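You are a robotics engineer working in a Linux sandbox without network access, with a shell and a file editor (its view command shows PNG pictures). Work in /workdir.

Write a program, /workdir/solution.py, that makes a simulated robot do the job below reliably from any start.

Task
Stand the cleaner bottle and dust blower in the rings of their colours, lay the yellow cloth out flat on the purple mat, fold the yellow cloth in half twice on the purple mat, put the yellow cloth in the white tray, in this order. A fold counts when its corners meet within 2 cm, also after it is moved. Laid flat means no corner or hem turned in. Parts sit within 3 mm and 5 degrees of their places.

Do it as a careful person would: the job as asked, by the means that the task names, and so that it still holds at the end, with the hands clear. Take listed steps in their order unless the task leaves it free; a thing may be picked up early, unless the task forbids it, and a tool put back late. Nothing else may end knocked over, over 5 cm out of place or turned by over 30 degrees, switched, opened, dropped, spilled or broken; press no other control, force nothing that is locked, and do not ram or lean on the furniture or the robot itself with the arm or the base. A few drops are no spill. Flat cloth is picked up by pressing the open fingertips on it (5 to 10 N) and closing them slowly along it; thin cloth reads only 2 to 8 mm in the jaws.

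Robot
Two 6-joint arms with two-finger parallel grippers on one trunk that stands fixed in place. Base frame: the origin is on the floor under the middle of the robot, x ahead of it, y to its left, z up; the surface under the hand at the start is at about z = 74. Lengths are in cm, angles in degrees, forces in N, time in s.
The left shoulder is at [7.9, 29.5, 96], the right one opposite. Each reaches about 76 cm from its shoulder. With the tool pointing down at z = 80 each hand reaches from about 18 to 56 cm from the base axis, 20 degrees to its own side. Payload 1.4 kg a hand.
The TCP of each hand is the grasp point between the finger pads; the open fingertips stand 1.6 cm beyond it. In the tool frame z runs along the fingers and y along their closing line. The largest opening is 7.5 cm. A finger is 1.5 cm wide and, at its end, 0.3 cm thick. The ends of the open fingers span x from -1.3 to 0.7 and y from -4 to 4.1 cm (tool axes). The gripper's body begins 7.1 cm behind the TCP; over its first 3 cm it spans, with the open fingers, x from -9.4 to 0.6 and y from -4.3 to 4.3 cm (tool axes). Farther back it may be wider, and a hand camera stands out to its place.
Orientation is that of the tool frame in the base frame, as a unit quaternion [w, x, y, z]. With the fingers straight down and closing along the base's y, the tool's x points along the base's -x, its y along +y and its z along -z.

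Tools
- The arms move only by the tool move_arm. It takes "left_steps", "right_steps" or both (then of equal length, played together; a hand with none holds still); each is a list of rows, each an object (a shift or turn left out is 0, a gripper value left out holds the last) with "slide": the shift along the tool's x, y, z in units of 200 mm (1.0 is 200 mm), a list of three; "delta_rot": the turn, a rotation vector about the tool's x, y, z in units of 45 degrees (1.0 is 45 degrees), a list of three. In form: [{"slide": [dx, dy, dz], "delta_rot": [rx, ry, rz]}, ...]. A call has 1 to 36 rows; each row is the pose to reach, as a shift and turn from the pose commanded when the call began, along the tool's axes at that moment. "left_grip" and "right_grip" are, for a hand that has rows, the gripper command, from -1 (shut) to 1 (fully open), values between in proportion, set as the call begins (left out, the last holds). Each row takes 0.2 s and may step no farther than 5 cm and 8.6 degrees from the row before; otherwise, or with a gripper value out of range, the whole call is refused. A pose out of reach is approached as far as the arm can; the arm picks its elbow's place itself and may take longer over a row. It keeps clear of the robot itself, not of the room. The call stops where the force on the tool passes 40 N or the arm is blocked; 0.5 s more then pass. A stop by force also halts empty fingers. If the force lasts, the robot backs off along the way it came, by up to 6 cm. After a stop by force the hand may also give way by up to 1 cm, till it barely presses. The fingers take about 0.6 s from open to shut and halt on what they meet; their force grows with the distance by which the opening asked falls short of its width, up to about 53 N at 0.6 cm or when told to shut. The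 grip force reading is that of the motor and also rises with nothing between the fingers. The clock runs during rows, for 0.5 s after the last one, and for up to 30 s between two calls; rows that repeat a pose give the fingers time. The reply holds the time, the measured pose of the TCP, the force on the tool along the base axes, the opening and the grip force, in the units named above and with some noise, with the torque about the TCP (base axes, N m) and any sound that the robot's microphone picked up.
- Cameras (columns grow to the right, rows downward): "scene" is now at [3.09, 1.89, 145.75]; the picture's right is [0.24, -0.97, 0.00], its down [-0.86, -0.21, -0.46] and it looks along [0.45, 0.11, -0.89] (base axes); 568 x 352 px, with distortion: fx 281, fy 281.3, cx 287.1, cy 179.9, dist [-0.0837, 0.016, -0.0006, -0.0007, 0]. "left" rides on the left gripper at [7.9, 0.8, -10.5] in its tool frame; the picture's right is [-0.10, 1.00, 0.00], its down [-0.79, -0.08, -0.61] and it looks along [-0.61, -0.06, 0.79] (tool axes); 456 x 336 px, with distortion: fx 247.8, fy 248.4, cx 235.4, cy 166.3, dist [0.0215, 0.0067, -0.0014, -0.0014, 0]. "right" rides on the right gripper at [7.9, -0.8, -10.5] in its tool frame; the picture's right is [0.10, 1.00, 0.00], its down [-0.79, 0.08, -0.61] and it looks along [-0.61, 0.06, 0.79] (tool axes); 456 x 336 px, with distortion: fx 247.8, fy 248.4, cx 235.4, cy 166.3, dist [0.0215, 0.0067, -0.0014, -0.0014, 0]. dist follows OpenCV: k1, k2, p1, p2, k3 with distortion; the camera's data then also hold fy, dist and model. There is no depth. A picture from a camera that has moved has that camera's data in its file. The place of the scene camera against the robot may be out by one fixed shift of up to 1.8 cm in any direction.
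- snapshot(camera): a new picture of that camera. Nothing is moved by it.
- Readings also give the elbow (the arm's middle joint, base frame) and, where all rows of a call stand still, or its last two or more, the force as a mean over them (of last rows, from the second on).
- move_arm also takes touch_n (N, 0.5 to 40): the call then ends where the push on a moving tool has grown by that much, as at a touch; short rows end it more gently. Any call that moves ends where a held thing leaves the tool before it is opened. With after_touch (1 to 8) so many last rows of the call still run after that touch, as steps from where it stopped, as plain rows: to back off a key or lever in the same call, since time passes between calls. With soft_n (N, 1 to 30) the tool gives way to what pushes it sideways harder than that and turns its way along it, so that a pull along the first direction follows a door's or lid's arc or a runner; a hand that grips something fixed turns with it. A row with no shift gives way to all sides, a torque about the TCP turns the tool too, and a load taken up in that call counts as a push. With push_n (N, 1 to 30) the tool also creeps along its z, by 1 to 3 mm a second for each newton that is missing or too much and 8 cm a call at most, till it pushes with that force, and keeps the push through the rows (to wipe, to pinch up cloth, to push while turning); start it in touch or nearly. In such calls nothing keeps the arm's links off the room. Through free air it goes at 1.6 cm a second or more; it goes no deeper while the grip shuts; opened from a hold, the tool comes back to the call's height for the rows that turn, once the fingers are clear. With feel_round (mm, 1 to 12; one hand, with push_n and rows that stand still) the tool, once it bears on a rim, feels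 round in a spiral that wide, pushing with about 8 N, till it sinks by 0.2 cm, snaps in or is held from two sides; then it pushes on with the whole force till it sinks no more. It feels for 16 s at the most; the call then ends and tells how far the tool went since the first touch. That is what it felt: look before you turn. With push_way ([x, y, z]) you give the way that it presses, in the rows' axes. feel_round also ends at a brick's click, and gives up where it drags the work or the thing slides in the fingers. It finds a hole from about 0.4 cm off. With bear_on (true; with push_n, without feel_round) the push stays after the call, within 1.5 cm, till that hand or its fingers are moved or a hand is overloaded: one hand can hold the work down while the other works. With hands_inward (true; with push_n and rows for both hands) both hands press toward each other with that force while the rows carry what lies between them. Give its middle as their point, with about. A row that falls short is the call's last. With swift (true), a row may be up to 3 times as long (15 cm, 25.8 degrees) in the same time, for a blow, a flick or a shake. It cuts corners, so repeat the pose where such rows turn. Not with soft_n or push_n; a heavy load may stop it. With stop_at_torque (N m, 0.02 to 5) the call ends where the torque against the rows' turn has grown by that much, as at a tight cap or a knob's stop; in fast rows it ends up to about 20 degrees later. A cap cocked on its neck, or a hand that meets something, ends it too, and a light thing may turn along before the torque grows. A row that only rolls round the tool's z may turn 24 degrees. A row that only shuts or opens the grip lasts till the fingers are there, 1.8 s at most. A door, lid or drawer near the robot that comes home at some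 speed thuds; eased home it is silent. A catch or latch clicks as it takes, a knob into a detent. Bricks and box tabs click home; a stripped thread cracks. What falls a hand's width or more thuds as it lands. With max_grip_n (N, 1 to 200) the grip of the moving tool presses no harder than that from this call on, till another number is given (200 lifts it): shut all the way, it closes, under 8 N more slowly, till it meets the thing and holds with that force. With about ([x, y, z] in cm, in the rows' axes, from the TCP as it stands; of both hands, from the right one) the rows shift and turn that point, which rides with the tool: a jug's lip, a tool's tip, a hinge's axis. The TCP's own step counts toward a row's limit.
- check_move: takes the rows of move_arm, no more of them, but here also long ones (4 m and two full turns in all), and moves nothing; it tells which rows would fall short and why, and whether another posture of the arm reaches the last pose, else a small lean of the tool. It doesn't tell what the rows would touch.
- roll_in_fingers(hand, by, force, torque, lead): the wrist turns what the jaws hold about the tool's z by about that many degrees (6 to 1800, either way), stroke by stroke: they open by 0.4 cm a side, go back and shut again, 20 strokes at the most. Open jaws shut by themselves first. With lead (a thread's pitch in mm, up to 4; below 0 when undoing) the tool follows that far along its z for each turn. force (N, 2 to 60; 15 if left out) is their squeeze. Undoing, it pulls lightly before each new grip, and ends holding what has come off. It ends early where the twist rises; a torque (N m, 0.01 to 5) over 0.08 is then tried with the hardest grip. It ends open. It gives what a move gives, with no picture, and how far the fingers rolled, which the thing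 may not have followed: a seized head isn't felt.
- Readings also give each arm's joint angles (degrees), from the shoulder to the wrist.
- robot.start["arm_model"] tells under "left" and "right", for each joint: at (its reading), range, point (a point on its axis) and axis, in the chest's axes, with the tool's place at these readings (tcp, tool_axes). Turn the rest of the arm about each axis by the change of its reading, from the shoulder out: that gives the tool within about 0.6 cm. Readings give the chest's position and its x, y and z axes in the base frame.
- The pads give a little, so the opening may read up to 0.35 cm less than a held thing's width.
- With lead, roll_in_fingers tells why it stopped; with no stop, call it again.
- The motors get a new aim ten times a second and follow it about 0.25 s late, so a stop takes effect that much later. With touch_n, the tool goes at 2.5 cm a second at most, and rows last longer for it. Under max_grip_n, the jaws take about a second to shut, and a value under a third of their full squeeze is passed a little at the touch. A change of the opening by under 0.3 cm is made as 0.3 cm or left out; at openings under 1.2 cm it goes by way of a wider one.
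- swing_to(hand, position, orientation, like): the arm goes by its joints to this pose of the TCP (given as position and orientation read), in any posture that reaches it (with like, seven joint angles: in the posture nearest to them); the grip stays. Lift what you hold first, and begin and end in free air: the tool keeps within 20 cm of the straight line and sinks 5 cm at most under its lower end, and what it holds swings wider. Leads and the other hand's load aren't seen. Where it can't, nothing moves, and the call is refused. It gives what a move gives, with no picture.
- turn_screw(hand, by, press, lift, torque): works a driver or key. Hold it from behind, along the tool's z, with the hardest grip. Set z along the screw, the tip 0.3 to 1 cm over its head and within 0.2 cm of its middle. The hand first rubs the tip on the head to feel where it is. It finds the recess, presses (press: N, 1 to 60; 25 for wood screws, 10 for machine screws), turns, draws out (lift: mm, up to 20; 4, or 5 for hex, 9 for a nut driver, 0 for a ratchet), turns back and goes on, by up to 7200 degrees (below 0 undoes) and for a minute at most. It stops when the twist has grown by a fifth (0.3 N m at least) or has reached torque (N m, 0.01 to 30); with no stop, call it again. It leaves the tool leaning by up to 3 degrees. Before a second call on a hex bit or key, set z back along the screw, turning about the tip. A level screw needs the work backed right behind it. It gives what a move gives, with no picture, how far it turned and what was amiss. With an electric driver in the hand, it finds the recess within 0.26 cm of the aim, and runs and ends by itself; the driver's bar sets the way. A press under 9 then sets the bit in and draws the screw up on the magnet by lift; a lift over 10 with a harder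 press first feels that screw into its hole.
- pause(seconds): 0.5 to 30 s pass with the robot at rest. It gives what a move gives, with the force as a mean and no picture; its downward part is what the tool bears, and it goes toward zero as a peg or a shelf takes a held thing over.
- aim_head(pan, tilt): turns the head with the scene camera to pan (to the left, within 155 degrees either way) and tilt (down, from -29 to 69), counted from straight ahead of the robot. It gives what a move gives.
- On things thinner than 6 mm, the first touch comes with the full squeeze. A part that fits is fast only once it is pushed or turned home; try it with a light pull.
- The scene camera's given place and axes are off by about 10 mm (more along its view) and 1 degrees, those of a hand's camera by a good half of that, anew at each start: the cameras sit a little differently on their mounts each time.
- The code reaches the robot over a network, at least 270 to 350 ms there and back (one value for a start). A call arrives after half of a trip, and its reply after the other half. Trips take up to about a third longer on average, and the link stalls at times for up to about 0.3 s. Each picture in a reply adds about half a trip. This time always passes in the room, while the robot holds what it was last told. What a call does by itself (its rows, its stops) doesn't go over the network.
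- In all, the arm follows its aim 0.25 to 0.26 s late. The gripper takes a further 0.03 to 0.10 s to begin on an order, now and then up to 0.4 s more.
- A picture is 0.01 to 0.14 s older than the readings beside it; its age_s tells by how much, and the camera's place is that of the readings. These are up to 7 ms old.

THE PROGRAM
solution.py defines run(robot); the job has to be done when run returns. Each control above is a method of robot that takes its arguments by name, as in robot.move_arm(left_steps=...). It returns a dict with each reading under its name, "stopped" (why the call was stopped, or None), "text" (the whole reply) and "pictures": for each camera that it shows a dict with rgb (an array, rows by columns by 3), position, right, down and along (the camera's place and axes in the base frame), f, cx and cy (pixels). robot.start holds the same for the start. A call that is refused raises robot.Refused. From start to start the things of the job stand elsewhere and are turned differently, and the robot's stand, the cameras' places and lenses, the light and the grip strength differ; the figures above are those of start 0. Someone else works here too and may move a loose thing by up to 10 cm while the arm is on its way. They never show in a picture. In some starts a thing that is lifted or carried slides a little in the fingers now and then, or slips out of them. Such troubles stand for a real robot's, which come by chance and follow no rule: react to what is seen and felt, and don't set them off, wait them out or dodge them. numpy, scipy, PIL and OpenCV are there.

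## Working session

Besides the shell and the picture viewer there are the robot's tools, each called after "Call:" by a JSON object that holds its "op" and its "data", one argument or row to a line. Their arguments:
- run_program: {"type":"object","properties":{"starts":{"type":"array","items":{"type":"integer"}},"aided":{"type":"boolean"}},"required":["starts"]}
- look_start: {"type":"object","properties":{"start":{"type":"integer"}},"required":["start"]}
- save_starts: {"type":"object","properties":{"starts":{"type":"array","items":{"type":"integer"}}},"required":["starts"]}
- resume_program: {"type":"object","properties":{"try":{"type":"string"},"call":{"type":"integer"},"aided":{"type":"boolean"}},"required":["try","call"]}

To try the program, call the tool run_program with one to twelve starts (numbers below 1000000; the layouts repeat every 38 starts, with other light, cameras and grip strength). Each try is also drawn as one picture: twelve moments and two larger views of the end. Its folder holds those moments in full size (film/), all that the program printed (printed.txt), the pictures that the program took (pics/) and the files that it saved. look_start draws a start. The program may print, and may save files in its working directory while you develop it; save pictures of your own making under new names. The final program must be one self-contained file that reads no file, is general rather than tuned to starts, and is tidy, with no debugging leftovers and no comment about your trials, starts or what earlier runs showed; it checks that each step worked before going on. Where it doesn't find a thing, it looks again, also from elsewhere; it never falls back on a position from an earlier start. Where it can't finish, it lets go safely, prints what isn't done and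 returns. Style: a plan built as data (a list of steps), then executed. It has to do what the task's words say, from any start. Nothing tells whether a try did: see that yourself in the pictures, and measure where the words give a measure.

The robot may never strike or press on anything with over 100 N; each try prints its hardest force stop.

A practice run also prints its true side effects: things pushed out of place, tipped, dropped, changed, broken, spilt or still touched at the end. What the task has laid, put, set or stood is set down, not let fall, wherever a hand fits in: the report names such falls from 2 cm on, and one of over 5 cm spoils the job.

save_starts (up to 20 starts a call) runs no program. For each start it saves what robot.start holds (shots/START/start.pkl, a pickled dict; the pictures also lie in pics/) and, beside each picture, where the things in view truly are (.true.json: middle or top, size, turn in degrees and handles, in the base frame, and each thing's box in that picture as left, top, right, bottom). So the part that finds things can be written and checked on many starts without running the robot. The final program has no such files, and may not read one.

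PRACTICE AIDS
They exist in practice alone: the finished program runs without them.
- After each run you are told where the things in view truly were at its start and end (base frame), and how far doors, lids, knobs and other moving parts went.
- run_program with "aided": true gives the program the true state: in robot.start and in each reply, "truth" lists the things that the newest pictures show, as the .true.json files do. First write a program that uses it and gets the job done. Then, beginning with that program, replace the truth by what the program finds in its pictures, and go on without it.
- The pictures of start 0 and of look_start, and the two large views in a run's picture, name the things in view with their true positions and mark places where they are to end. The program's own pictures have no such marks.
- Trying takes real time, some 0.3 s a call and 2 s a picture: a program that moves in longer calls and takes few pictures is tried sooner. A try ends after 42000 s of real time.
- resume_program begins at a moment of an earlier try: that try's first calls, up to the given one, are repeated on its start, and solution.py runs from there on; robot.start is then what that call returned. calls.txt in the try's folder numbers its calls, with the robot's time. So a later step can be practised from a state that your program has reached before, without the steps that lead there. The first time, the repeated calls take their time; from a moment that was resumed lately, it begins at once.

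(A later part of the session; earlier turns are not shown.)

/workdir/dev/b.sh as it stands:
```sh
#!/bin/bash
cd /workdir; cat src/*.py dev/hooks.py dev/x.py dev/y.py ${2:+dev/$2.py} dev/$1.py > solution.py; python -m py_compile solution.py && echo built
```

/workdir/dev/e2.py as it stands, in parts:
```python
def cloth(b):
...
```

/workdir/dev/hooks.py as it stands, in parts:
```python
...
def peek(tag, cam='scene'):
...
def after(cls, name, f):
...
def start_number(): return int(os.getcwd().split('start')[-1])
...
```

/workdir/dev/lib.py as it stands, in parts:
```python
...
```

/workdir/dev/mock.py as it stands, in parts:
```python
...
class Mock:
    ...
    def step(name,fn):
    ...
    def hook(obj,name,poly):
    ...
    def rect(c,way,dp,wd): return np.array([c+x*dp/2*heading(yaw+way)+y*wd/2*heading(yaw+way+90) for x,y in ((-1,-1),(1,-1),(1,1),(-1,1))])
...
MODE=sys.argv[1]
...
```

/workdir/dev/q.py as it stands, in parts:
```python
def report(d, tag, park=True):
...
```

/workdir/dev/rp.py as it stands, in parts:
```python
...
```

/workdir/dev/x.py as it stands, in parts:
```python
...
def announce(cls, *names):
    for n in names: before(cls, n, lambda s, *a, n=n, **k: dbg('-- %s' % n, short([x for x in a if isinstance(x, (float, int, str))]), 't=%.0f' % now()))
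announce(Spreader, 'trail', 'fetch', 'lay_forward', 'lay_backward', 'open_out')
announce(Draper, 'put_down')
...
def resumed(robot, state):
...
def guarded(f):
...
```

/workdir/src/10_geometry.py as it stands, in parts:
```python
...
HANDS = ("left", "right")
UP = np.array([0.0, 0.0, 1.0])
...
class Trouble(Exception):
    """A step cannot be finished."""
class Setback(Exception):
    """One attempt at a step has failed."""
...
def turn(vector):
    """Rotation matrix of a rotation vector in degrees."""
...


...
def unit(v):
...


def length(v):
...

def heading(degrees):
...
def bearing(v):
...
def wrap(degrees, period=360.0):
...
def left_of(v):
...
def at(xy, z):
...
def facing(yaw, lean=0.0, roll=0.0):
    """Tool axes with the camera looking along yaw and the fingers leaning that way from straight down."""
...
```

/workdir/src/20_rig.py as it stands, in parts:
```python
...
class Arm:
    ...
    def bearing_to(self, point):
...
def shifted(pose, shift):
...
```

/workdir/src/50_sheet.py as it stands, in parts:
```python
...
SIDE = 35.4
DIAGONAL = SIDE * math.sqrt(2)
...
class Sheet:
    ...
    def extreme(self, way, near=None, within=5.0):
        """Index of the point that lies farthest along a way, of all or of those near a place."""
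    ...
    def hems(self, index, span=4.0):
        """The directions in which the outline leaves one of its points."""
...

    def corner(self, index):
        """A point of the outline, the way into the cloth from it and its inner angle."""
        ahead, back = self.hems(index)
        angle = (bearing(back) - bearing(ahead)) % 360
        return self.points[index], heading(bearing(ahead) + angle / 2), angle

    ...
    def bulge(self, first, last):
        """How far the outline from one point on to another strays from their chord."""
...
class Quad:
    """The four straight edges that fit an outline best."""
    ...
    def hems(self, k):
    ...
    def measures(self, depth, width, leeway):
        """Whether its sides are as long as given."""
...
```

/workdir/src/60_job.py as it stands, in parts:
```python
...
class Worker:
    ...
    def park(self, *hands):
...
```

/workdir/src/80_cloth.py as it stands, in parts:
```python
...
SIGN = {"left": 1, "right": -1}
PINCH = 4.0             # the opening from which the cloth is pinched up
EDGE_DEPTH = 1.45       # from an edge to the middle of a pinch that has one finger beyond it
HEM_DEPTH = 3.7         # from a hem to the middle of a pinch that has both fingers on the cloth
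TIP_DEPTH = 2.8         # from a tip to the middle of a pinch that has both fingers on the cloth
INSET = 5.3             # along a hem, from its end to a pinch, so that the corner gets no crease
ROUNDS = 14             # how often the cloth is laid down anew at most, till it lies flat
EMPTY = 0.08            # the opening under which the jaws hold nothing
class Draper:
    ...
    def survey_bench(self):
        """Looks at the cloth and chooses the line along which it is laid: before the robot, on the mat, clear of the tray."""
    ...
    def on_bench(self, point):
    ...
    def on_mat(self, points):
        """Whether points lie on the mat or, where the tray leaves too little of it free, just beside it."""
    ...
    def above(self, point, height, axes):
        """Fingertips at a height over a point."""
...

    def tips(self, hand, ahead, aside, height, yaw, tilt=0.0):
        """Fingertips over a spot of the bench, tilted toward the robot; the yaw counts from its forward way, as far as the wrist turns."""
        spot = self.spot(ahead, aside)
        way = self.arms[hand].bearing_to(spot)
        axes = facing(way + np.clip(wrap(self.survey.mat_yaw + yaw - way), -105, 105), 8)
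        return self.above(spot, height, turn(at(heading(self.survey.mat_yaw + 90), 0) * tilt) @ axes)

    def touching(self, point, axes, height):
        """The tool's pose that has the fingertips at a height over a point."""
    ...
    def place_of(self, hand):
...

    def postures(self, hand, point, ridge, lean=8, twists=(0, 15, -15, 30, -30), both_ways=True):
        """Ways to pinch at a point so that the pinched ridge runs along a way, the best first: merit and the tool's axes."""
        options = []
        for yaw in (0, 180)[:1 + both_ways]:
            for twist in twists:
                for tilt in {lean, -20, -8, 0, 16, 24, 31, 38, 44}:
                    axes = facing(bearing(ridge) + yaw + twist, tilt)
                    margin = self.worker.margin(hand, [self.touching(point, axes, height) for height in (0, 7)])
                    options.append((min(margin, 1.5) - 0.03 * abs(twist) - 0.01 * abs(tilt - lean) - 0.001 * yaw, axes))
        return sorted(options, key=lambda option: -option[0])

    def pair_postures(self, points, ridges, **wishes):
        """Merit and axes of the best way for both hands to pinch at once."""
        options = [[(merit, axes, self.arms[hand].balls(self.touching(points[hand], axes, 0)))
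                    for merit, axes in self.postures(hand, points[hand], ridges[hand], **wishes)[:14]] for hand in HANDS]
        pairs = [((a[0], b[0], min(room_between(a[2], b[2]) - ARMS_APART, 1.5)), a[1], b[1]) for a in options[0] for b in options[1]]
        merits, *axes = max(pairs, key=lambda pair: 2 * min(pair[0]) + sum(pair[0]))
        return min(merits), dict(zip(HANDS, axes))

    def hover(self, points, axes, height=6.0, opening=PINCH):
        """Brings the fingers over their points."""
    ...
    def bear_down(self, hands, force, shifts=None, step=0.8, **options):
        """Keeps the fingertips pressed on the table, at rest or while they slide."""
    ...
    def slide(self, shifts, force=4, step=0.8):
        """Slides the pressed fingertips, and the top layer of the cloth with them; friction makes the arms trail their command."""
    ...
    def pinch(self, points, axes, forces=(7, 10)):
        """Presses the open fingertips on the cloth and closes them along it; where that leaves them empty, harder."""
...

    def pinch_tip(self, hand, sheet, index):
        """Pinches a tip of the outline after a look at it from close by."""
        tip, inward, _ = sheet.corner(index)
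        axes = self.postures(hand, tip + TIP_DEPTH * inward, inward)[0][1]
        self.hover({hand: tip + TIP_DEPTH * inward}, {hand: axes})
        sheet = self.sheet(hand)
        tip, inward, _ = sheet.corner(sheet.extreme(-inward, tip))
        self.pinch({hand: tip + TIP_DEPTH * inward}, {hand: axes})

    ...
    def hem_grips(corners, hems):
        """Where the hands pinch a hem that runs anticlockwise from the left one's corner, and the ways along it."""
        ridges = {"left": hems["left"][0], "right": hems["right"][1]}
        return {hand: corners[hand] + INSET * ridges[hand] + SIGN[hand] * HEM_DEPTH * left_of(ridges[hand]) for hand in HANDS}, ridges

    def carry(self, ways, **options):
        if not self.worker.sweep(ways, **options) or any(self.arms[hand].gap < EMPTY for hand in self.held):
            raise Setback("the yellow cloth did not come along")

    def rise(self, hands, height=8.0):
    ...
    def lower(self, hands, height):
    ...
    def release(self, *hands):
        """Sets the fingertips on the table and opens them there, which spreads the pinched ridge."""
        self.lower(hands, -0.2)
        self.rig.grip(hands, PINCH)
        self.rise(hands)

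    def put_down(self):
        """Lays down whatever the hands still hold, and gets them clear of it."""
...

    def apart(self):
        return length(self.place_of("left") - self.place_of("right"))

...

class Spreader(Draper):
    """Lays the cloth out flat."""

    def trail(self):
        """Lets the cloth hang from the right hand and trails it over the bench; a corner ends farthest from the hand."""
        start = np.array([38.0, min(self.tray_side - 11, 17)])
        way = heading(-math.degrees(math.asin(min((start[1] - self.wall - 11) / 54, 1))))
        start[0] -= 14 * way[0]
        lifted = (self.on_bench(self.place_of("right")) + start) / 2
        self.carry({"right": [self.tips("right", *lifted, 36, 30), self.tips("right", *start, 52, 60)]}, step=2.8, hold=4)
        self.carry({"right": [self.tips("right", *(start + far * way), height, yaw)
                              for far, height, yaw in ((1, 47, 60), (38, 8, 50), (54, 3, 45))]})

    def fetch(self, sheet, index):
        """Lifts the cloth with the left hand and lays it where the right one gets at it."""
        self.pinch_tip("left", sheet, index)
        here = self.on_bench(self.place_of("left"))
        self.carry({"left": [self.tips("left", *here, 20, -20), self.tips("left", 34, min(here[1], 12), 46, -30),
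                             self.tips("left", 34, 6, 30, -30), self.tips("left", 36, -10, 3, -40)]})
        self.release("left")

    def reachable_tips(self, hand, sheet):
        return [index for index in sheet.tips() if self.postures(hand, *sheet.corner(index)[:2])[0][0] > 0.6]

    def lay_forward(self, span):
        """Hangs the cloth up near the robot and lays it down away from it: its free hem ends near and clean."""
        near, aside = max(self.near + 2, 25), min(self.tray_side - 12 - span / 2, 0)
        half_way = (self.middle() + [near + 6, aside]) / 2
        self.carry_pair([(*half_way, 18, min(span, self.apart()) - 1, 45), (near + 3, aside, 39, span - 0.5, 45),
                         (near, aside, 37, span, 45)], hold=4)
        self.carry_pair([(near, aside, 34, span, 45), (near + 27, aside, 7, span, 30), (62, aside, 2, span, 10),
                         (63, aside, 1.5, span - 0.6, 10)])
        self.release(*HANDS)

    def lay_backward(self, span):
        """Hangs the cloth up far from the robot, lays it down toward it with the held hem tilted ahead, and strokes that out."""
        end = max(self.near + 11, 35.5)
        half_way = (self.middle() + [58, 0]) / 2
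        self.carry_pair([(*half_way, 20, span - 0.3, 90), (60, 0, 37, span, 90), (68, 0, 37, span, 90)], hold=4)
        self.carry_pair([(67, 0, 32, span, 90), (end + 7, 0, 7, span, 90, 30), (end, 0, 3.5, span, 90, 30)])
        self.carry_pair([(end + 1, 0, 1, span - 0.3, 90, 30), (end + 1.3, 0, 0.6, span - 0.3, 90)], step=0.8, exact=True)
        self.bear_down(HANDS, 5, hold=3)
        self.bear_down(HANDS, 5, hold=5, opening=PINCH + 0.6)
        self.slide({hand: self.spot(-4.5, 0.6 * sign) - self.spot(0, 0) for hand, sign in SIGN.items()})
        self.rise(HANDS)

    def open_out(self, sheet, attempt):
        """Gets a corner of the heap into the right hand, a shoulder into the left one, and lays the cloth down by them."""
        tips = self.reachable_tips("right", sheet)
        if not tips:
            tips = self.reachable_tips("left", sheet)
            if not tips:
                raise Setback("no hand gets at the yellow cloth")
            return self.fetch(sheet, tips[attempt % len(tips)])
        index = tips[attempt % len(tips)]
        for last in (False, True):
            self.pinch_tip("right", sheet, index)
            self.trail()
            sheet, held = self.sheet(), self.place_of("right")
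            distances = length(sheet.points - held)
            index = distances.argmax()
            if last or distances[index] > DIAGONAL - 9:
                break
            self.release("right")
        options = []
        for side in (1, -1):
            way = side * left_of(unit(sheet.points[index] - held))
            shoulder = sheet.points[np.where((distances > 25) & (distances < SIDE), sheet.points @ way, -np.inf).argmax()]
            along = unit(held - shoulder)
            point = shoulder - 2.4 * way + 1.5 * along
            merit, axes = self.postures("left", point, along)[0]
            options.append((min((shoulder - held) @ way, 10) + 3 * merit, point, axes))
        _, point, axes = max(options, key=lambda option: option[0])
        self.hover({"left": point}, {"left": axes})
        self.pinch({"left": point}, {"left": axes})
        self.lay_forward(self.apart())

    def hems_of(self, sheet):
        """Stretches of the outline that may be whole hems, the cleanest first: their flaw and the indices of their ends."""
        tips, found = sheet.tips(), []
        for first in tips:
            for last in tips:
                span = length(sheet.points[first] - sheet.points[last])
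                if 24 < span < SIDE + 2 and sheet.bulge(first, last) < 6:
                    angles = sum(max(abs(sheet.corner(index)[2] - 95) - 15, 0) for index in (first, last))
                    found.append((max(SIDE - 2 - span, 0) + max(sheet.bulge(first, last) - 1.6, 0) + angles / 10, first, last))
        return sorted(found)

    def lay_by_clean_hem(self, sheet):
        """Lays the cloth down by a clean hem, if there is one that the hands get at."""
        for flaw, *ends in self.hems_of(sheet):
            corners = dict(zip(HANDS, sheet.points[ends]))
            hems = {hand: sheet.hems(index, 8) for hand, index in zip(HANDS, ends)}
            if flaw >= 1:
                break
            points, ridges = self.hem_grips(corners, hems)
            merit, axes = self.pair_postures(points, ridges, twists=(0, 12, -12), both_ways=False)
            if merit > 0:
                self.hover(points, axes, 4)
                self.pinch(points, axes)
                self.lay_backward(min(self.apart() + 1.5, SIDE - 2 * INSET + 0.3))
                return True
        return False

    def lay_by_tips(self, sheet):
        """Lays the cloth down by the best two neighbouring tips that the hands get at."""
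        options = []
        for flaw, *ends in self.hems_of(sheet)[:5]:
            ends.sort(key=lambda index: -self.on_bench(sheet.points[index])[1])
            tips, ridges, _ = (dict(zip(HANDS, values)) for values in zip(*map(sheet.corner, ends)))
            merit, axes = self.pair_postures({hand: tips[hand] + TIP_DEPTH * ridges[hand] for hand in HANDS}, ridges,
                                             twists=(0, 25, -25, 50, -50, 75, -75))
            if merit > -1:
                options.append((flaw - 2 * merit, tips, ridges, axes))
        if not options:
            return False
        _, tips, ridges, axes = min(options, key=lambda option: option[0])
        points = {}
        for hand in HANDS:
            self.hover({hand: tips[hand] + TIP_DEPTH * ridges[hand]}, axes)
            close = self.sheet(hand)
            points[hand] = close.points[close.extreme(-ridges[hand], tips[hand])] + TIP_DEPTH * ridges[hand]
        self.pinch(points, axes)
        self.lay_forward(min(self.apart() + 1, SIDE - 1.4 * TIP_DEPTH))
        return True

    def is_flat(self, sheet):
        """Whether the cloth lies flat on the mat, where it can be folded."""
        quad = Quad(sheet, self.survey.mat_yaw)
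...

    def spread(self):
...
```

View /workdir/view/a.png

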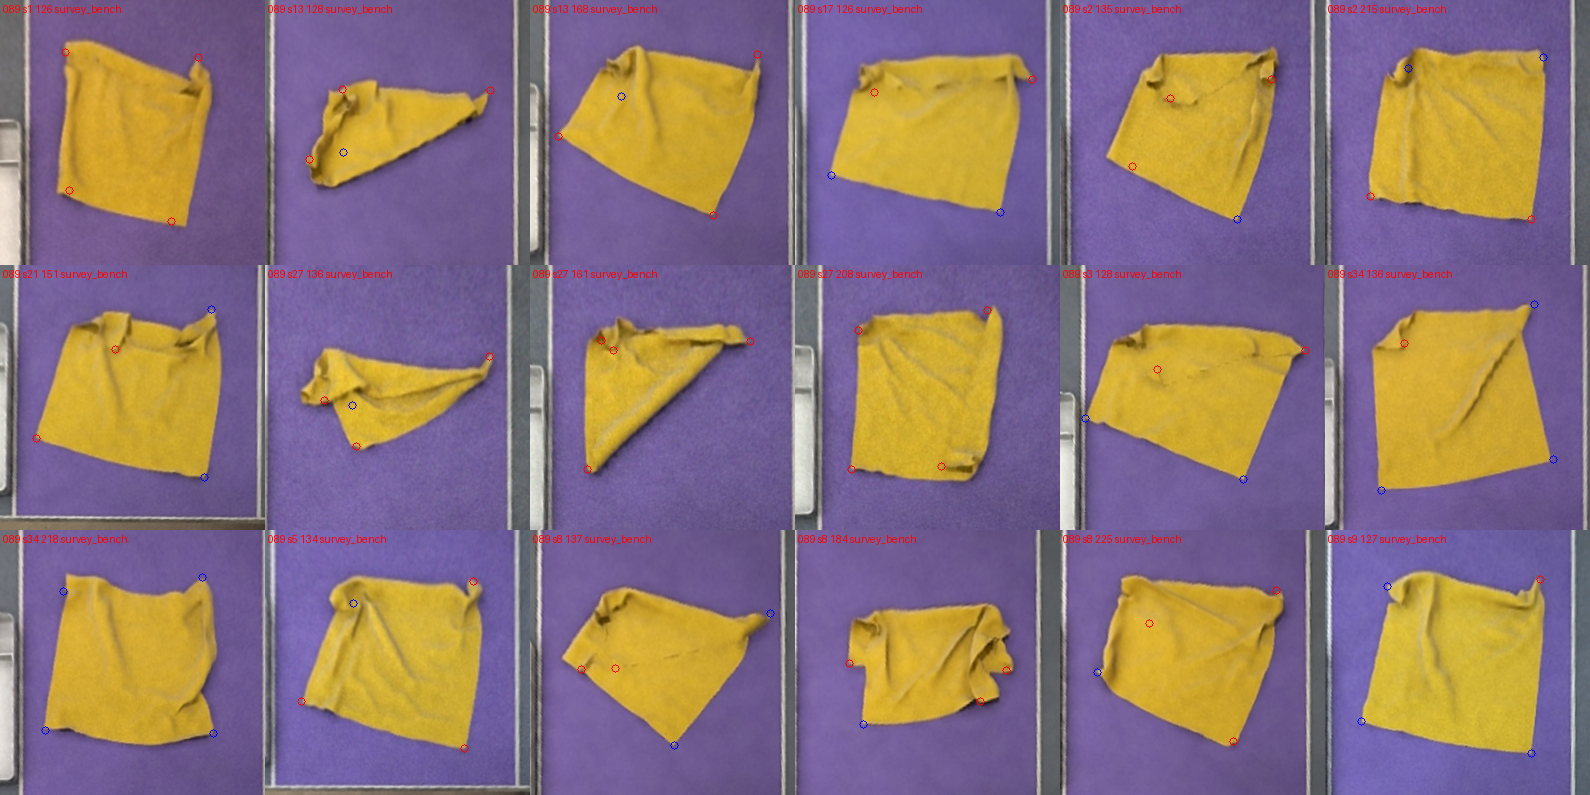

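```bash
cd /workdir && python - <<'E'
s=open('src/80_cloth.py').read()
head,_=s.split('class Spreader(Draper):')
head=head.replace('''EDGE_DEPTH = 1.45       # from an edge to the middle of a pinch that has one finger beyond it
HEM_DEPTH = 3.7         # from a hem to the middle of a pinch that has both fingers on the cloth
TIP_DEPTH = 2.8         # from a tip to the middle of a pinch that has both fingers on the cloth
INSET = 5.3             # along a hem, from its end to a pinch, so that the corner gets no crease
''','''TIP_DEPTH = 3.5         # from a corner to the middle of a pinch that has both fingers on the cloth
SPAN = 27.9             # between two such pinches when their hem is straight
''')
head=head.replace('''    def tips(self, hand, ahead, aside, height, yaw, tilt=0.0):
        """Fingertips over a spot of the bench, tilted toward the robot; the yaw counts from its forward way, as far as the wrist turns."""
        spot = self.spot(ahead, aside)
        way = self.arms[hand].bearing_to(spot)
        axes = facing(way + np.clip(wrap(self.survey.mat_yaw + yaw - way), -105, 105), 8)
        return self.above(spot, height, turn(at(heading(self.survey.mat_yaw + 90), 0) * tilt) @ axes)
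''','''    def tips(self, hand, ahead, aside, height, yaw, lean=8):
        """Fingertips over a spot of the bench; the yaw counts from its forward way, as far as the wrist turns."""
        spot = self.spot(ahead, aside)
        way = self.arms[hand].bearing_to(spot)
        return self.above(spot, height, facing(way + np.clip(wrap(self.survey.mat_yaw + yaw - way), -105, 105), lean))
''')
a=head.index('    def pinch_tip('); b=head.index('    def carry(self')
head=head[:a]+head[b:]
head=head.replace('''    def postures(self, hand, point, ridge, lean=8, twists=(0, 15, -15, 30, -30), both_ways=True):
        """Ways to pinch at a point so that the pinched ridge runs along a way, the best first: merit and the tool's axes."""
        options = []
        for yaw in (0, 180)[:1 + both_ways]:
            for twist in twists:
                for tilt in {lean, -20, -8, 0, 16, 24, 31, 38, 44}:
                    axes = facing(bearing(ridge) + yaw + twist, tilt)
                    margin = self.worker.margin(hand, [self.touching(point, axes, height) for height in (0, 7)])
                    options.append((min(margin, 1.5) - 0.03 * abs(twist) - 0.01 * abs(tilt - lean) - 0.001 * yaw, axes))
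        return sorted(options, key=lambda option: -option[0])
''','''    def postures(self, hand, point, ridge, twists=(0, 12, -12, 25, -25)):
        """Ways to pinch at a point, facing along the ridge that is to rise, the best first: merit and the tool's axes."""
        options = []
        for twist in twists:
            for lean in (-20, -8, 0, 8, 16, 24, 31, 38, 44):
                axes = facing(bearing(ridge) + twist, lean)
                margin = self.worker.margin(hand, [self.touching(point, axes, height) for height in (0, 7)])
                options.append((min(margin, 1.5) - 0.03 * abs(twist) - 0.01 * abs(lean - 8), axes))
        return sorted(options, key=lambda option: -option[0])
''')
head=head.replace('def pair_postures(self, points, ridges, **wishes):','def pair_postures(self, points, ridges):').replace('ridges[hand], **wishes)','ridges[hand])')
head=head.replace('''        """Sets the fingertips on the table and opens them there, which spreads the pinched ridge."""
        self.lower(hands, -0.2)
''','''        """Lets go just over the table, so that no fold is pressed into the cloth."""
        self.lower(hands, 1.2)
''')
a=head.index('    def apart(self)')
head=head[:a].rstrip()+'\n\n\n'
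new='''class Spreader(Draper):
    """Lays the cloth out flat. It is held by ridges that run into its corners, as any other crease would turn one in."""

    def middle(self):
        return self.on_bench((self.place_of("left") + self.place_of("right")) / 2)

    def carry_pair(self, stations, yaws, **options):
        """Carries the cloth between both hands; a station gives ahead, aside, height, their distance and their lean."""
        self.carry({hand: [self.tips(hand, ahead, aside + SIGN[hand] * span / 2, height, yaw, lean)
                           for ahead, aside, height, span, lean in stations] for hand, yaw in zip(HANDS, yaws)}, **options)

    def pinch_tips(self, tips, axes, depth=TIP_DEPTH):
        """Pinches tips of the outline, each given with its way into the cloth, after a look from close by."""
        self.hover({hand: tip + depth * inward for hand, (tip, inward) in tips.items()}, axes, 5)
        points = {}
        for hand, (tip, inward) in tips.items():
            close = self.sheet(hand)
            points[hand] = close.points[close.extreme(-inward, tip)] + depth * inward
        self.pinch(points, axes)

    def pinch_tip(self, hand, tip, inward, way=-1, depth=TIP_DEPTH):
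        """Pinches one tip, facing into the cloth or, with a way of -1, out of it."""
        merit, axes = self.postures(hand, tip + depth * inward, way * inward)[0]
        if merit < -0.5:
            raise Setback("no hand gets at the yellow cloth")
        self.pinch_tips({hand: (tip, inward)}, {hand: axes}, depth)

    def reachable_tips(self, hand, sheet):
        tips = [sheet.corner(index)[:2] for index in sheet.tips()]
        return [(tip, inward) for tip, inward in tips if self.postures(hand, tip + TIP_DEPTH * inward, -inward)[0][0] > 0.5]

    def fetch(self, tip, inward):
        """Lifts the cloth with the left hand and lays it where the right one gets at it."""
        self.pinch_tip("left", tip, inward)
        here = self.on_bench(self.place_of("left"))
        self.carry({"left": [self.tips("left", *here, 20, -20), self.tips("left", 34, min(here[1], 12), 46, -30),
                             self.tips("left", 34, 6, 30, -30), self.tips("left", 36, -10, 3, -40)]})
        self.release("left")

    def trail(self):
        """Lets the cloth hang from the right hand and trails it over the bench; a corner ends farthest from the hand."""
        start = np.array([38.0, min(self.tray_side - 11, 17)])
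        yaw = -math.degrees(math.asin(min((start[1] - self.wall - 14) / 52, 1)))
        start[0] -= 14 * heading(yaw)[0]
        here = self.on_bench(self.place_of("right"))
        self.carry({"right": [shifted(self.worker.tips("right"), 9 * UP), self.tips("right", *(here + start) / 2, 36, 0, 25),
                              self.tips("right", *start, 51, yaw, 35)]}, step=2.8, hold=4)
        self.carry({"right": [self.tips("right", *(start + far * heading(yaw)), height, yaw, lean)
                              for far, height, lean in ((7, 45, 35), (41, 8, 15), (52, 2.5, 8))]})

    def hold_diagonal(self, tip, inward):
        """Trails the cloth by its farthest tip till it is as long as its diagonal, then takes that one's other end too."""
        for _ in range(3):
            self.pinch_tip("right", tip, inward)
            self.trail()
            sheet, held = self.sheet(), self.place_of("right")
            tip, inward, _ = sheet.corner(length(sheet.points - held).argmax())
            if length(tip - held) > DIAGONAL - TIP_DEPTH - 4:
                return self.pinch_tip("left", tip, inward, 1)
            self.release("right")
        raise Setback("no corner of the yellow cloth is to be found")

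    def lay_triangle(self):
        """Lays the cloth down folded along the diagonal between the hands, its free corners away from the robot."""
        span, aside, yaws = DIAGONAL - 2 * TIP_DEPTH, min(self.tray_side - 28, -3), (-90, -90)
        self.carry_pair([(*(self.middle() + [58, aside]) / 2, 18, span - 1, 0), (60, aside, 28, span, 0)], yaws, hold=3)
        self.carry_pair([(53, aside, 23, span, 0), (35, aside, 6, span, 0), (30, aside, 2, span - 2, 0)], yaws)
        self.release("left")
        self.worker.park("left")

    def open_out(self, sheet, attempt):
        """Gets two neighbouring corners of the heap into the hands and lays the cloth down by them."""
        tips = self.reachable_tips("right", sheet)
        if not tips:
            tips = self.reachable_tips("left", sheet)
            if not tips:
                raise Setback("no hand gets at the yellow cloth")
            return self.fetch(*tips[attempt % len(tips)])
        self.hold_diagonal(*tips[attempt % len(tips)])
        self.lay_triangle()
        sheet = self.sheet()
        self.pinch_tip("left", *sheet.corner(sheet.extreme(heading(self.survey.mat_yaw)))[:2], depth=TIP_DEPTH + 1)
        self.lay(1, SPAN - 0.7)

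    def lay(self, way, span=SPAN):
        """Hangs the cloth up by a hem, lays it down away from the robot or, with a way of -1, toward it, and spreads the pinches."""
        start, end, lean = (22, 57.5, 30) if way > 0 else (69, max(self.near + 8, 32.5), 0)
        yaws = 45 * way, -45 * way
        self.carry_pair([(*(self.middle() + [start + 8 * way, 0]) / 2, 20, span - 0.3, 8), (start + 5 * way, 0, 36, span, lean),
                         (start, 0, 35.5, span, lean)], yaws, hold=4)
        self.carry_pair([(start + 8 * way, 0, 30.5, span, lean), (end - 5 * way, 0, 7, span, 8), (end, 0, 3, span, 8)], yaws)
        self.carry_pair([(end, 0, 0.6, span - 0.3, 8)], yaws, step=0.8, exact=True)
        self.bear_down(HANDS, 5, hold=3)
        self.bear_down(HANDS, 5, hold=5, opening=PINCH + 0.6)
        self.slide({hand: self.spot(2.5 * way, 2 * sign) - self.spot(0, 0) for hand, sign in SIGN.items()})
        self.rise(HANDS)

    def hems_of(self, sheet):
        """Stretches of the outline that may be whole hems, the cleanest first: their flaw and the indices of their ends."""
        tips, found = sheet.tips(), []
        for first in tips:
            for last in tips:
                span = length(sheet.points[first] - sheet.points[last])
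                if 24 < span < SIDE + 2 and sheet.bulge(first, last) < 6:
                    angles = sum(max(abs(sheet.corner(index)[2] - 95) - 15, 0) for index in (first, last))
                    found.append((max(SIDE - 2 - span, 0) + max(sheet.bulge(first, last) - 1.6, 0) + angles / 10, first, last))
        return sorted(found)

    def lay_by_hem(self, sheet, ways=(1, -1)):
        """Lays the cloth down anew by the cleanest hem that the hands get at."""
        options = []
        for flaw, *ends in self.hems_of(sheet)[:4]:
            for way in ways:
                tips = {hand: sheet.corner(index, 7)[:2] for hand, index in zip(HANDS[::-way], ends)}
                merit, axes = self.pair_postures({hand: tip + TIP_DEPTH * inward for hand, (tip, inward) in tips.items()},
                                                 {hand: -way * inward for hand, (_, inward) in tips.items()})
                if merit > 0:
                    options.append((flaw - merit, way, tips, axes))
        if not options:
            return False
        _, way, tips, axes = min(options, key=lambda option: option[0])
        self.pinch_tips(tips, axes)
        self.lay(way, min(length(self.place_of("left") - self.place_of("right")) + 1.5, SPAN))
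        return True

    def is_flat(self, sheet):
        """Whether the cloth lies flat on the mat, where it can be folded."""
        quad = Quad(sheet, self.survey.mat_yaw)
        ahead, aside = self.on_bench(quad.middle)
        return (quad.measures(SIDE, SIDE, 1.1) and quad.ragged < 1.0 and quad.blunt < 1.3 and self.on_mat(quad.corners) and
                40 < ahead < 51 and abs(aside) < 4 and abs(wrap(bearing(quad.ahead) - self.survey.mat_yaw)) < 12)

    def spread(self):
        heaps = 0
        for _ in range(ROUNDS):
            try:
                sheet = self.survey_bench()
                if self.is_flat(sheet):
                    return
                if not (sheet.share > 0.6 and self.lay_by_hem(sheet)):
                    heaps += 1
                    self.open_out(sheet, heaps - 1)
            except Setback:
                self.put_down()
        raise Trouble("the yellow cloth does not lie flat")
'''
open('src/80_cloth.py','w').write(head+new)
s=open('src/50_sheet.py').read()
s=s.replace('''    def corner(self, index):
        """A point of the outline, the way into the cloth from it and its inner angle."""
        ahead, back = self.hems(index)''','''    def corner(self, index, span=4.0):
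        """A point of the outline, the way into the cloth from it and its inner angle."""
        ahead, back = self.hems(index, span)''')
open('src/50_sheet.py','w').write(s)
x=open('dev/x.py').read()
x=x.replace("announce(Spreader, 'trail', 'fetch', 'lay_forward', 'lay_backward', 'open_out')","announce(Spreader, 'trail', 'fetch', 'lay', 'lay_triangle', 'open_out')")
open('dev/x.py','w').write(x)
E
grep -n "Spreader\|Draper" dev/y.py | head; cat dev/mock.py
cat > dev/e66.py <<'E'
def go(robot):
    w = resumed(robot, '089_start%d/stood' % start_number()); d = Spreader(w); sheet = d.survey_bench()
    def hang(s, r, ways, **k):
        if k.get('hold'): peek('hang')
    after(Draper, 'carry', hang)
    d.open_out(sheet, 0)
    sheet, q = report(d, 'opened')
    d.lay_by_hem(sheet, (-1,)); report(d, 'laid')
run = guarded(go)
E
dev/b.sh e66 q
```

```text
# kinematic stand-in for the robot with a painted cloth: finds crashes and tight spots in the cloth steps
exec(open('/workdir/dev/lib.py').read())
class Mock:
    class Refused(Exception): pass
    def __init__(s,n):
        s.start,s.T=start(n); s.pose={h:Arm(h,s.start).read for h in HANDS}; s.gap={h:7.5 for h in HANDS}; s.t=0; s.poly=None
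        s.mount={}
        for h in HANDS:
            v=View(s.start['pictures'][h]); s.mount[h]=((v.position-s.pose[h][0])@s.pose[h][1], s.pose[h][1].T@v.axes)
    def reply(s):
        r={'stopped':None,'t':s.t}
        for h in HANDS:
            x,y,z,w=Rotation.from_matrix(s.pose[h][1]).as_quat(); r.update({h+'_position':s.pose[h][0],h+'_orientation':[w,x,y,z],h+'_finger_gap':s.gap[h],h+'_ft_force':[0,0,0]})
        return r
    def move_arm(s,**k):
        w=s.w; rows={}
        for h in HANDS:
            if h+'_steps' in k:
                p,a=w.arms[h].told; rows[h]=[(p+a@np.array(r.get('slide',[0,0,0]))*20,a@turn(np.array(r.get('delta_rot',[0,0,0]))*45)) for r in k[h+'_steps']]
                if h+'_grip' in k: s.gap[h]=max(.25,(k[h+'_grip']+1)*3.75)
        n=len(next(iter(rows.values()))); s.t+=n*.2+.9
        import sys; f=sys._getframe(1); names=[]
        while f: names.append(f.f_code.co_name); f=f.f_back
        name='<'.join(x for x in names if x not in('call','move','sweep','carry','<module>','travel','run_all'))
        worst={}
        for i in range(n):
            for h in rows: s.pose[h]=rows[h][i]
            room=room_between(*[w.arms[h].balls(s.pose[h]) for h in HANDS]); worst['room']=min(worst.get('room',(99,)),(room-4,i))
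            for h in rows:
                b=hand_balls(s.gap[h]); pts=s.pose[h][0]+b[:,:3]@s.pose[h][1].T
                worst[h+' free']=min(worst.get(h+' free',(99,)),((w.free_space(pts,None)-b[:,3]).min()-1,i))
                worst[h+' table']=min(worst.get(h+' table',(99,)),((pts[:,2]-74-b[:,3])[b[:,2]<-3].min(),i))
                worst[h+' slack']=min(worst.get(h+' slack',(99,)),(w.arms[h].slack(s.pose[h])/4-.5,i))
        bad={k:'%.1f@%d/%d'%(v[0],v[1],n) for k,v in worst.items() if v[0]<0}
        if bad: print('    ',name,bad)
        if 'push_n' in k:
            for h in rows: p,a=s.pose[h]; s.pose[h]=at(p,74-TIP*a[2,2]+abs(a[2,1])*(s.gap[h]/2+.3)),a
        return s.reply()
    def aim_head(s,**k): return s.reply()
    def snapshot(s,camera):
        pic=dict(s.start['pictures'][camera])
        if camera in HANDS:
            p,a=s.pose[camera]; pos,ax=p+a@s.mount[camera][0],a@s.mount[camera][1]
        else: pos=np.array(pic['position']); ax=turn([0,0,bearing(s.w.survey.from_mat([0,3]))])@turn([0,60,0])@np.array([[0,0,1],[-1,0,0],[0,-1,0.]])
        pic.update(position=pos,right=ax[:,0],down=ax[:,1],along=ax[:,2]); v=View(pic)
        im=np.zeros(pic['rgb'].shape,np.uint8); im[:]=(100,60,170)
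        P=s.poly() if callable(s.poly) else s.poly
        P=np.vstack([np.linspace(a,b,30) for a,b in zip(P,np.roll(P,-1,0))]); P=at(P,74.2); P=P[(P-pos)@ax[:,2]>3]
        cv2.fillPoly(im,[np.round(v.project(P)*8).astype(np.int32)],(200,160,20),cv2.LINE_AA,3); pic['rgb']=im
        return dict(s.reply(),pictures={camera:pic})
def run_all(n):
    r=Mock(n); w=r.w=Worker(r); T=r.T; yaw=-45 if n==14 else 0
    w.survey.state[33:36]=*T['mat_top']['top'][:2],yaw
    tr=T.get('tray') or T.get('tray_top'); w.tray=(np.array((tr.get('centre') or tr['top'])[:2]),yaw); w.locate_tray=lambda v:True
    for t in RINGS: w.poses[t]=w.in_tray(RING_SPOTS[t]),np.eye(3)
    print('start',n,'mat',w.survey.mat_middle,'tray',w.survey.to_mat(w.tray[0]))
    for h in HANDS: r.pose[h]=w.parked(h); w.arms[h].take(r.reply()); w.arms[h].told=w.arms[h].read
    d=Spreader(w); f=Folder(w); r.poly=np.array([[30,-10],[40,-10],[40,0],[30,0.]]); d.survey_bench()
    box=lambda x0,x1,y0,y1: np.array([d.spot(*p) for p in ((x0,y0),(x1,y0),(x1,y1),(x0,y1))])
    def step(name,fn):
        try: t=r.t; fn(); print('  ',name,'ok %.0fs'%(r.t-t))
        except Setback as e: print('  ',name,'SETBACK',e); d.put_down(); f.put_down()
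    def hook(obj,name,poly):
        old=getattr(obj,name)
        def g(*a,**k): x=old(*a,**k); r.poly=poly; return x
        setattr(obj,name,g)
    def rect(c,way,dp,wd): return np.array([c+x*dp/2*heading(yaw+way)+y*wd/2*heading(yaw+way+90) for x,y in ((-1,-1),(1,-1),(1,1),(-1,1))])
    if 'S' in MODE:
        r.poly=np.array([w.survey.from_mat(p) for p in ((-20,-42),(-3,-40),(0,-28),(-18,-26))])
        hook(d,'trail',np.array([d.spot(*p) for p in ((39,-38),(49,-10),(40,6),(31,-10))]))
        step('open_out',lambda:d.open_out(d.survey_bench(),0))
        for rot in (0,-25):
            r.poly=rect(d.spot(49,0),rot,33,35)
            step('clean %d'%rot,lambda:d.lay_by_clean_hem(d.survey_bench()) or print('   no clean hem'))
        step('tips',lambda:d.lay_by_tips(d.survey_bench()) or print('   no tips'))
    if 'F' in MODE:
        r.poly=rect(d.spot(max(d.near+11,35.5)+12,0),0,35.4,35.4); print('   flat',d.is_flat(d.survey_bench()))
        old=f.fold
        def fold(ahead,end,way,tilt):
            old(ahead,end,way,tilt); r.poly=rect(end-7.6*way,bearing(way)-yaw,17.7,35.4 if tilt==0 else 17.7)
        f.fold=fold; hm=f.hem_misses; answers=[0,-1,1]
        def misses(*a): hm(*a); return dict.fromkeys(HANDS,answers.pop())
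        f.hem_misses=misses
        step('fold1',f.fold_once); step('fold2',f.fold_twice)
        hook(f,'scoop',rect(w.in_tray(CLOTH_SPOT)[:2],0,17.7,17.7)); step('tray',f.draw_into_tray)
    if 'T' in MODE:
        r.poly=rect(w.in_tray(CLOTH_SPOT)[:2],0,17.7,17.7); step('fetch',lambda:d.open_out(d.survey_bench(),0))
    w.park()
MODE=sys.argv[1]
for n in sys.argv[2:]: run_all(int(n))
built
```

```bash
cd /workdir && python - <<'E'
s=open('dev/mock.py').read()
a=s.index("        hook(d,'trail'"); b=s.index("    if 'F' in MODE")
s=s[:a]+'''        hook(d,'trail',lambda:np.array([d.place_of('right')+x*unit(d.spot(38,14)-d.place_of('right') if n!=28 else heading(130))+y*left_of(heading(90 if n!=28 else 130)) for x,y in ((-3,0),(30,-10),(46,0),(30,10))]) if not hasattr(d,'_k') else d._k)
        old_trail=d.trail
        def trail():
            old_trail(); r.poly=r.poly()
        d.trail=trail
        hook(d,'lay_triangle',np.array([d.spot(x,y+min(d.tray_side-28,-3)) for x,y in ((30,-25),(55,0),(30,25))]))
        step('open_out',lambda:d.open_out(d.survey_bench(),0))
        for rot in (0,-25):
            for way in (-1,1):
                r.poly=rect(d.spot(45,0),rot,35,35)
                step('lay %d %d'%(rot,way),lambda:d.lay_by_hem(d.survey_bench(),(way,)) or print('   no hem'))
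'''+s[b:]
s=s.replace("max(d.near+11,35.5)+12","45")
open('dev/mock.py','w').write(s)
E
time python dev/mock.py S 17 27 5 28 2>&1 | tail -60
```

```text
   lay 0 1 ok 50s
   lay -25 -1 ok 47s
     bear_down<slide<lay<lay_by_hem<<lambda><step {'left slack': '-7.2@4/6', 'right slack': '-7.3@4/6'}
     bear_down<slide<lay<lay_by_hem<<lambda><step {'left slack': '-4.6@0/4', 'right slack': '-4.6@0/4'}
   lay -25 1 ok 51s
start 27 mat [54.6 -6.4] tray [-14.   38.3]
     bear_down<slide<lay<open_out<<lambda><step {'left slack': '-5.4@4/6', 'right slack': '-7.5@4/6'}
     bear_down<slide<lay<open_out<<lambda><step {'left slack': '-4.3@0/4', 'right slack': '-4.7@0/4'}
     bear_down<slide<lay<open_out<<lambda><step {'left slack': '-1.4@0/2'}
     bear_down<slide<lay<open_out<<lambda><step {'right slack': '-0.2@0/2'}
     bear_down<slide<lay<open_out<<lambda><step {'left slack': '-0.7@0/2'}
   open_out ok 115s
   lay 0 -1 ok 47s
     bear_down<slide<lay<lay_by_hem<<lambda><step {'left slack': '-6.7@4/6', 'right slack': '-7.2@4/6'}
     bear_down<slide<lay<lay_by_hem<<lambda><step {'left slack': '-4.5@0/4', 'right slack': '-4.7@0/4'}
     bear_down<slide<lay<lay_by_hem<<lambda><step {'right slack': '-0.6@0/2'}
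   lay 0 1 ok 51s
   lay -25 -1 ok 46s
   no hem
   lay -25 1 ok 4s
start 5 mat [59.6  3.6] tray [-14.   38.3]
     bear_down<slide<lay<open_out<<lambda><step {'left slack': '-7.6@4/6', 'right slack': '-7.5@4/6'}
     bear_down<slide<lay<open_out<<lambda><step {'left slack': '-4.6@0/4', 'right slack': '-4.6@0/4'}
   open_out ok 113s
   lay 0 -1 ok 46s
     bear_down<slide<lay<lay_by_hem<<lambda><step {'left slack': '-7.2@4/6', 'right slack': '-7.2@4/6'}
     bear_down<slide<lay<lay_by_hem<<lambda><step {'left slack': '-4.6@0/4', 'right slack': '-4.6@0/4'}
   lay 0 1 ok 50s
   lay -25 -1 ok 47s
     bear_down<slide<lay<lay_by_hem<<lambda><step {'left slack': '-7.2@4/6', 'right slack': '-7.2@4/6'}
     bear_down<slide<lay<lay_by_hem<<lambda><step {'left slack': '-4.6@0/4', 'right slack': '-4.6@0/4'}
   lay -25 1 ok 51s
start 28 mat [54.6  8.6] tray [-9.6 20.1]
     carry_pair<lay_triangle<g<open_out<<lambda><step {'right free': '-0.6@10/20'}
     carry_pair<lay_triangle<g<open_out<<lambda><step {'right free': '-0.7@11/21'}
     bear_down<slide<lay<open_out<<lambda><step {'left free': '-1.1@4/6', 'left slack': '-6.4@4/6', 'right slack': '-7.9@4/6'}
     bear_down<slide<lay<open_out<<lambda><step {'left slack': '-4.5@0/4', 'right slack': '-4.7@0/4'}
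     bear_down<slide<lay<open_out<<lambda><step {'left free': '-2.1@0/2'}
     bear_down<slide<lay<open_out<<lambda><step {'left free': '-1.9@0/2'}
     rise<lay<open_out<<lambda><step {'left free': '-0.8@0/4'}
   open_out ok 113s
     hover<pinch_tips<lay_by_hem<<lambda><step {'left slack': '-0.3@4/21'}
     bear_down<slide<lay<lay_by_hem<<lambda><step {'left free': '-0.6@4/6'}
     bear_down<slide<lay<lay_by_hem<<lambda><step {'left free': '-0.6@0/1'}
   lay 0 -1 ok 47s
     bear_down<slide<lay<lay_by_hem<<lambda><step {'left free': '-1.4@4/6', 'left slack': '-6.0@4/6', 'right slack': '-7.7@4/6'}
     bear_down<slide<lay<lay_by_hem<<lambda><step {'left free': '-0.2@1/4', 'left slack': '-4.4@0/4', 'right slack': '-4.7@0/4'}
     bear_down<slide<lay<lay_by_hem<<lambda><step {'left free': '-2.3@0/2', 'left slack': '-0.4@0/2'}
     bear_down<slide<lay<lay_by_hem<<lambda><step {'left free': '-2.1@0/2'}
     rise<lay<lay_by_hem<<lambda><step {'left free': '-0.8@0/4'}
   lay 0 1 ok 51s
     bear_down<slide<lay<lay_by_hem<<lambda><step {'left free': '-0.6@4/6'}
     bear_down<slide<lay<lay_by_hem<<lambda><step {'left free': '-0.6@0/1'}
   lay -25 -1 ok 48s
     bear_down<slide<lay<lay_by_hem<<lambda><step {'left free': '-1.4@4/6', 'left slack': '-6.0@4/6', 'right slack': '-7.7@4/6'}
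     bear_down<slide<lay<lay_by_hem<<lambda><step {'left free': '-0.2@1/4', 'left slack': '-4.4@0/4', 'right slack': '-4.7@0/4'}
     bear_down<slide<lay<lay_by_hem<<lambda><step {'left free': '-2.3@0/2', 'left slack': '-0.4@0/2'}
     bear_down<slide<lay<lay_by_hem<<lambda><step {'left free': '-2.1@0/2'}
     rise<lay<lay_by_hem<<lambda><step {'left free': '-0.8@0/4'}
   lay -25 1 ok 52s
real	0m15.474s
user	0m15.719s
sys	0m0.460s
```

```bash
cd /workdir && python - <<'E'
s=open('src/80_cloth.py').read()
a=s.index("        start, end, lean = (22"); b=s.index("    def hems_of")
s=s[:a]+'''        start, end, lean = (21, max(self.near + 32, 55.5), 30) if way > 0 else (69, max(self.near + 8, 32.5), 0)
        yaws = 45 * way, -45 * way
        points = {hand: self.spot(end, sign * (span - 0.3) / 2) for hand, sign in SIGN.items()}
        strokes = {hand: self.spot(2.5 * way, 2 * sign) - self.spot(0, 0) for hand, sign in SIGN.items()}
        axes = {hand: self.postures(hand, points[hand] + 1.2 * strokes[hand], heading(self.survey.mat_yaw + yaw))[0][1]
                for hand, yaw in zip(HANDS, yaws)}
        self.carry_pair([(*(self.middle() + [start + 8 * way, 0]) / 2, 20, span - 0.3, 8), (start + 5 * way, 0, 36, span, lean),
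                         (start, 0, 35.5, span, lean)], yaws, hold=4)
        self.carry_pair([(start + 8 * way, 0, 30.5, span, lean), (end - 5 * way, 0, 7, span, lean)], yaws)
        self.carry({hand: [self.above(points[hand], 3, axes[hand])] for hand in HANDS})
        self.lower(HANDS, 0.6)
        self.bear_down(HANDS, 5, hold=3)
        self.bear_down(HANDS, 5, hold=5, opening=PINCH + 0.6)
        self.slide(strokes)
        self.rise(HANDS)

'''+s[b:]
s=s.replace("span, aside, yaws = DIAGONAL - 2 * TIP_DEPTH, min(self.tray_side - 28, -3), (-90, -90)","span, aside, yaws = DIAGONAL - 2 * TIP_DEPTH, max(min(self.tray_side - 28, -3), self.wall + 33.5), (-90, -90)")
open('src/80_cloth.py','w').write(s)
E
python dev/mock.py S 17 27 5 2>&1 | tail -40; dev/b.sh e66 q
```

```text
start 17 mat [54.6  3.6] tray [-14.   38.3]
     carry_pair<lay<open_out<<lambda><step {'room': '-0.3@13/22'}
   open_out ok 110s
   lay 0 -1 ok 48s
   lay 0 1 ok 47s
   lay -25 -1 ok 48s
   lay -25 1 ok 48s
start 27 mat [54.6 -6.4] tray [-14.   38.3]
     carry_pair<lay<open_out<<lambda><step {'right slack': '-0.5@29/34'}
     carry_pair<lay<open_out<<lambda><step {'room': '-0.3@14/24'}
   open_out ok 112s
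   lay 0 -1 ok 48s
     carry_pair<lay<lay_by_hem<<lambda><step {'right slack': '-0.8@28/33'}
   lay 0 1 ok 48s
   lay -25 -1 ok 47s
   no hem
   lay -25 1 ok 4s
start 5 mat [59.6  3.6] tray [-14.   38.3]
     carry_pair<lay<open_out<<lambda><step {'room': '-0.3@16/22'}
   open_out ok 110s
   lay 0 -1 ok 47s
     lay<lay_by_hem<<lambda><step {'room': '-0.1@2/3'}
     lower<lay<lay_by_hem<<lambda><step {'room': '-0.1@0/4'}
     bear_down<lay<lay_by_hem<<lambda><step {'room': '-0.1@0/4'}
     bear_down<lay<lay_by_hem<<lambda><step {'room': '-0.1@0/6'}
   lay 0 1 ok 47s
   lay -25 -1 ok 48s
     lay<lay_by_hem<<lambda><step {'room': '-0.1@2/3'}
     lower<lay<lay_by_hem<<lambda><step {'room': '-0.1@0/4'}
     bear_down<lay<lay_by_hem<<lambda><step {'room': '-0.1@0/4'}
     bear_down<lay<lay_by_hem<<lambda><step {'room': '-0.1@0/6'}
   lay -25 1 ok 48s
built
```

Call:
{"op": "resume_program", "data": {
  "try": "089_start17",
  "call": 85,
  "aided": true
}}

```text
start 17: the program ran to its end; ended at 335 s after 75 calls; force stops 0; side effects: none; picture: runs/104_start17/film.png
truly, at the start (base frame, cm): blue screen cleaner bottle middle [48.7, -5.1, 81.2], turned -162.0 degrees; red dust blower middle [48.8, 9.2, 80.4], turned 52.0 degrees; yellow cloth middle [52.7, -32.6, 75.7], its own corners [[50.0, -27.2, 74.1], [43.7, -36.0, 74.3], [59.5, -34.9, 74.1], [55.4, -25.3, 74.1]], 26% lying open; purple mat top [54.6, 3.6, 74.0], turned -90.0 degrees; white tray top [36.8, 41.9, 74.4], turned -90.0 degrees; white tray middle [40.6, 41.9, 75.8], turned -90.0 degrees; red-taped hard disk middle [37.6, 69.8, 79.6], turned -90.0 degrees; disk holder middle [37.6, 69.8, 75.6], turned -90.0 degrees; hard disk middle [37.6, 83.2, 80.4], turned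 -90.0 degrees
truly, at the end (base frame, cm): blue screen cleaner bottle middle [53.0, 47.0, 81.6], turned -99.0 degrees; red dust blower middle [53.1, 36.8, 80.8], turned 82.0 degrees; yellow cloth middle [43.1, 1.3, 74.4], its own corners [[59.8, -16.8, 75.3], [58.4, 17.5, 74.1], [28.0, 19.3, 74.2], [27.7, -14.1, 74.1]], 87% lying open; purple mat top [54.6, 3.6, 74.0], turned -90.0 degrees; white tray top [36.8, 41.9, 74.4], turned -90.0 degrees
```

```bash
cd /workdir && cat runs/104*/dbg.txt | cut -c1-220; python dev/tv.py x.85 c6 mark w30 104_start17
```

```text
[2]   <survey_bench> t=144 open 0.26 top 6.2 (48.9 -27.6 0.1) (42.5 -36.3 0.3) (58.3 -35.4 0.1) (54.3 -25.8 0.1) sides [10.8 15.8 10.4  5.7]
[2] -- open_out (0) t=144
[10]    pinched right [ 62.9 -39.3] yaw -27 lean 24 gap 0.26
[10] -- trail () t=164
[13]   <hang> t=173 open 0.10 top 51.1 (30.2 21.2 11.3) (34.6 16.7 18.9) (41.8 18.2 46.3) (37.1 13.7 28.1) sides [ 9.8 28.4 19.3 19.6]
[16]   <hold_diagonal> t=184 open 0.28 top 4.0 (29.6 0.1 0.8) (39.4 -5.3 0.1) (47.8 -32.7 0.1) (45.9 -17.6 0.1) sides [11.2 28.7 15.2 24. ]
[27]    pinched right [31.6 -1.7] yaw 136 lean 8 gap 0.26
[27] -- trail () t=211
[30]   <hang> t=222 open 0.09 top 51.7 (35.7 13.7 51.7) (38.0 13.4 22.0) (29.0 18.9 6.3) (36.8 17.1 20.9) sides [29.8 18.9 16.6 31. ]
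[33]   <hold_diagonal> t=232 open 0.44 top 3.9 (43.4 -36.7 3.9) (43.7 -8.9 0.1) (22.8 8.2 0.1) (40.4 -5.7 0.1) sides [28.1 27.  22.4 31.3]
[41]    pinched left [24.8  5.6] yaw -58 lean 8 gap 0.26
[41] -- lay_triangle () t=253
[43]   <hang> t=258 open 0.19 top 30.0 (58.7 -27.6 28.6) (60.4 -2.9 6.6) (58.2 20.3 29.1) (59.6 -3.2 5.8) sides [33.1 32.4 33.1 33.4]
[49]   <open_out> t=273 open 0.46 top 3.5 (29.7 -25.8 3.1) (51.1 -2.2 0.2) (28.6 20.7 1.4) (51.2 -2.9 1.0) sides [32.  32.1 32.7 31.5]
[57]    pinched left [49. -3.] yaw -1 lean 16 gap 0.23
[57] -- lay (1, 27.20) t=293
[59]   <hang> t=300 open 0.14 top 36.5 (20.8 -16.7 36.0) (22.4 14.1 33.6) (22.7 13.7 4.6) (18.5 -14.9 4.5) sides [31.  29.  29.  31.6]
[72]   <opened> t=326 open 0.87 top 2.9 (58.8 -17.3 1.3) (57.7 17.0 0.1) (27.3 19.1 0.2) (26.7 -14.3 0.1) sides [34.3 30.5 33.4 32.2]
[72] >> opened share 0.89 sides [33.9 34.3 34.5 30.7] ragged 2.6 blunt 1.7 mid [42.3  0.4] yaw 1
[72]    hems 0.0:[ 60. -17.]-[58. 18.] 1.4:[ 27. -14.]-[ 60. -17.] 2.9:[27. 19.]-[ 27. -14.]
[74]    REACH right hand row 13 (row 13: the arm would meet the other arm; short by 0.7 cm and 3.0 degrees)
[74]   !! SETBACK the hands do not get at the yellow cloth hover<pinch_tips<lay_by_hem<go
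[74] TROUBLE the hands do not get at the yellow cloth
[75]   <trouble> t=335 open 0.87 top 2.9 (58.8 -17.3 1.3) (57.7 17.0 0.1) (27.3 19.1 0.2) (26.7 -14.3 0.1) sides [34.3 30.5 33.4 32.2]
[75] == END t=335
```

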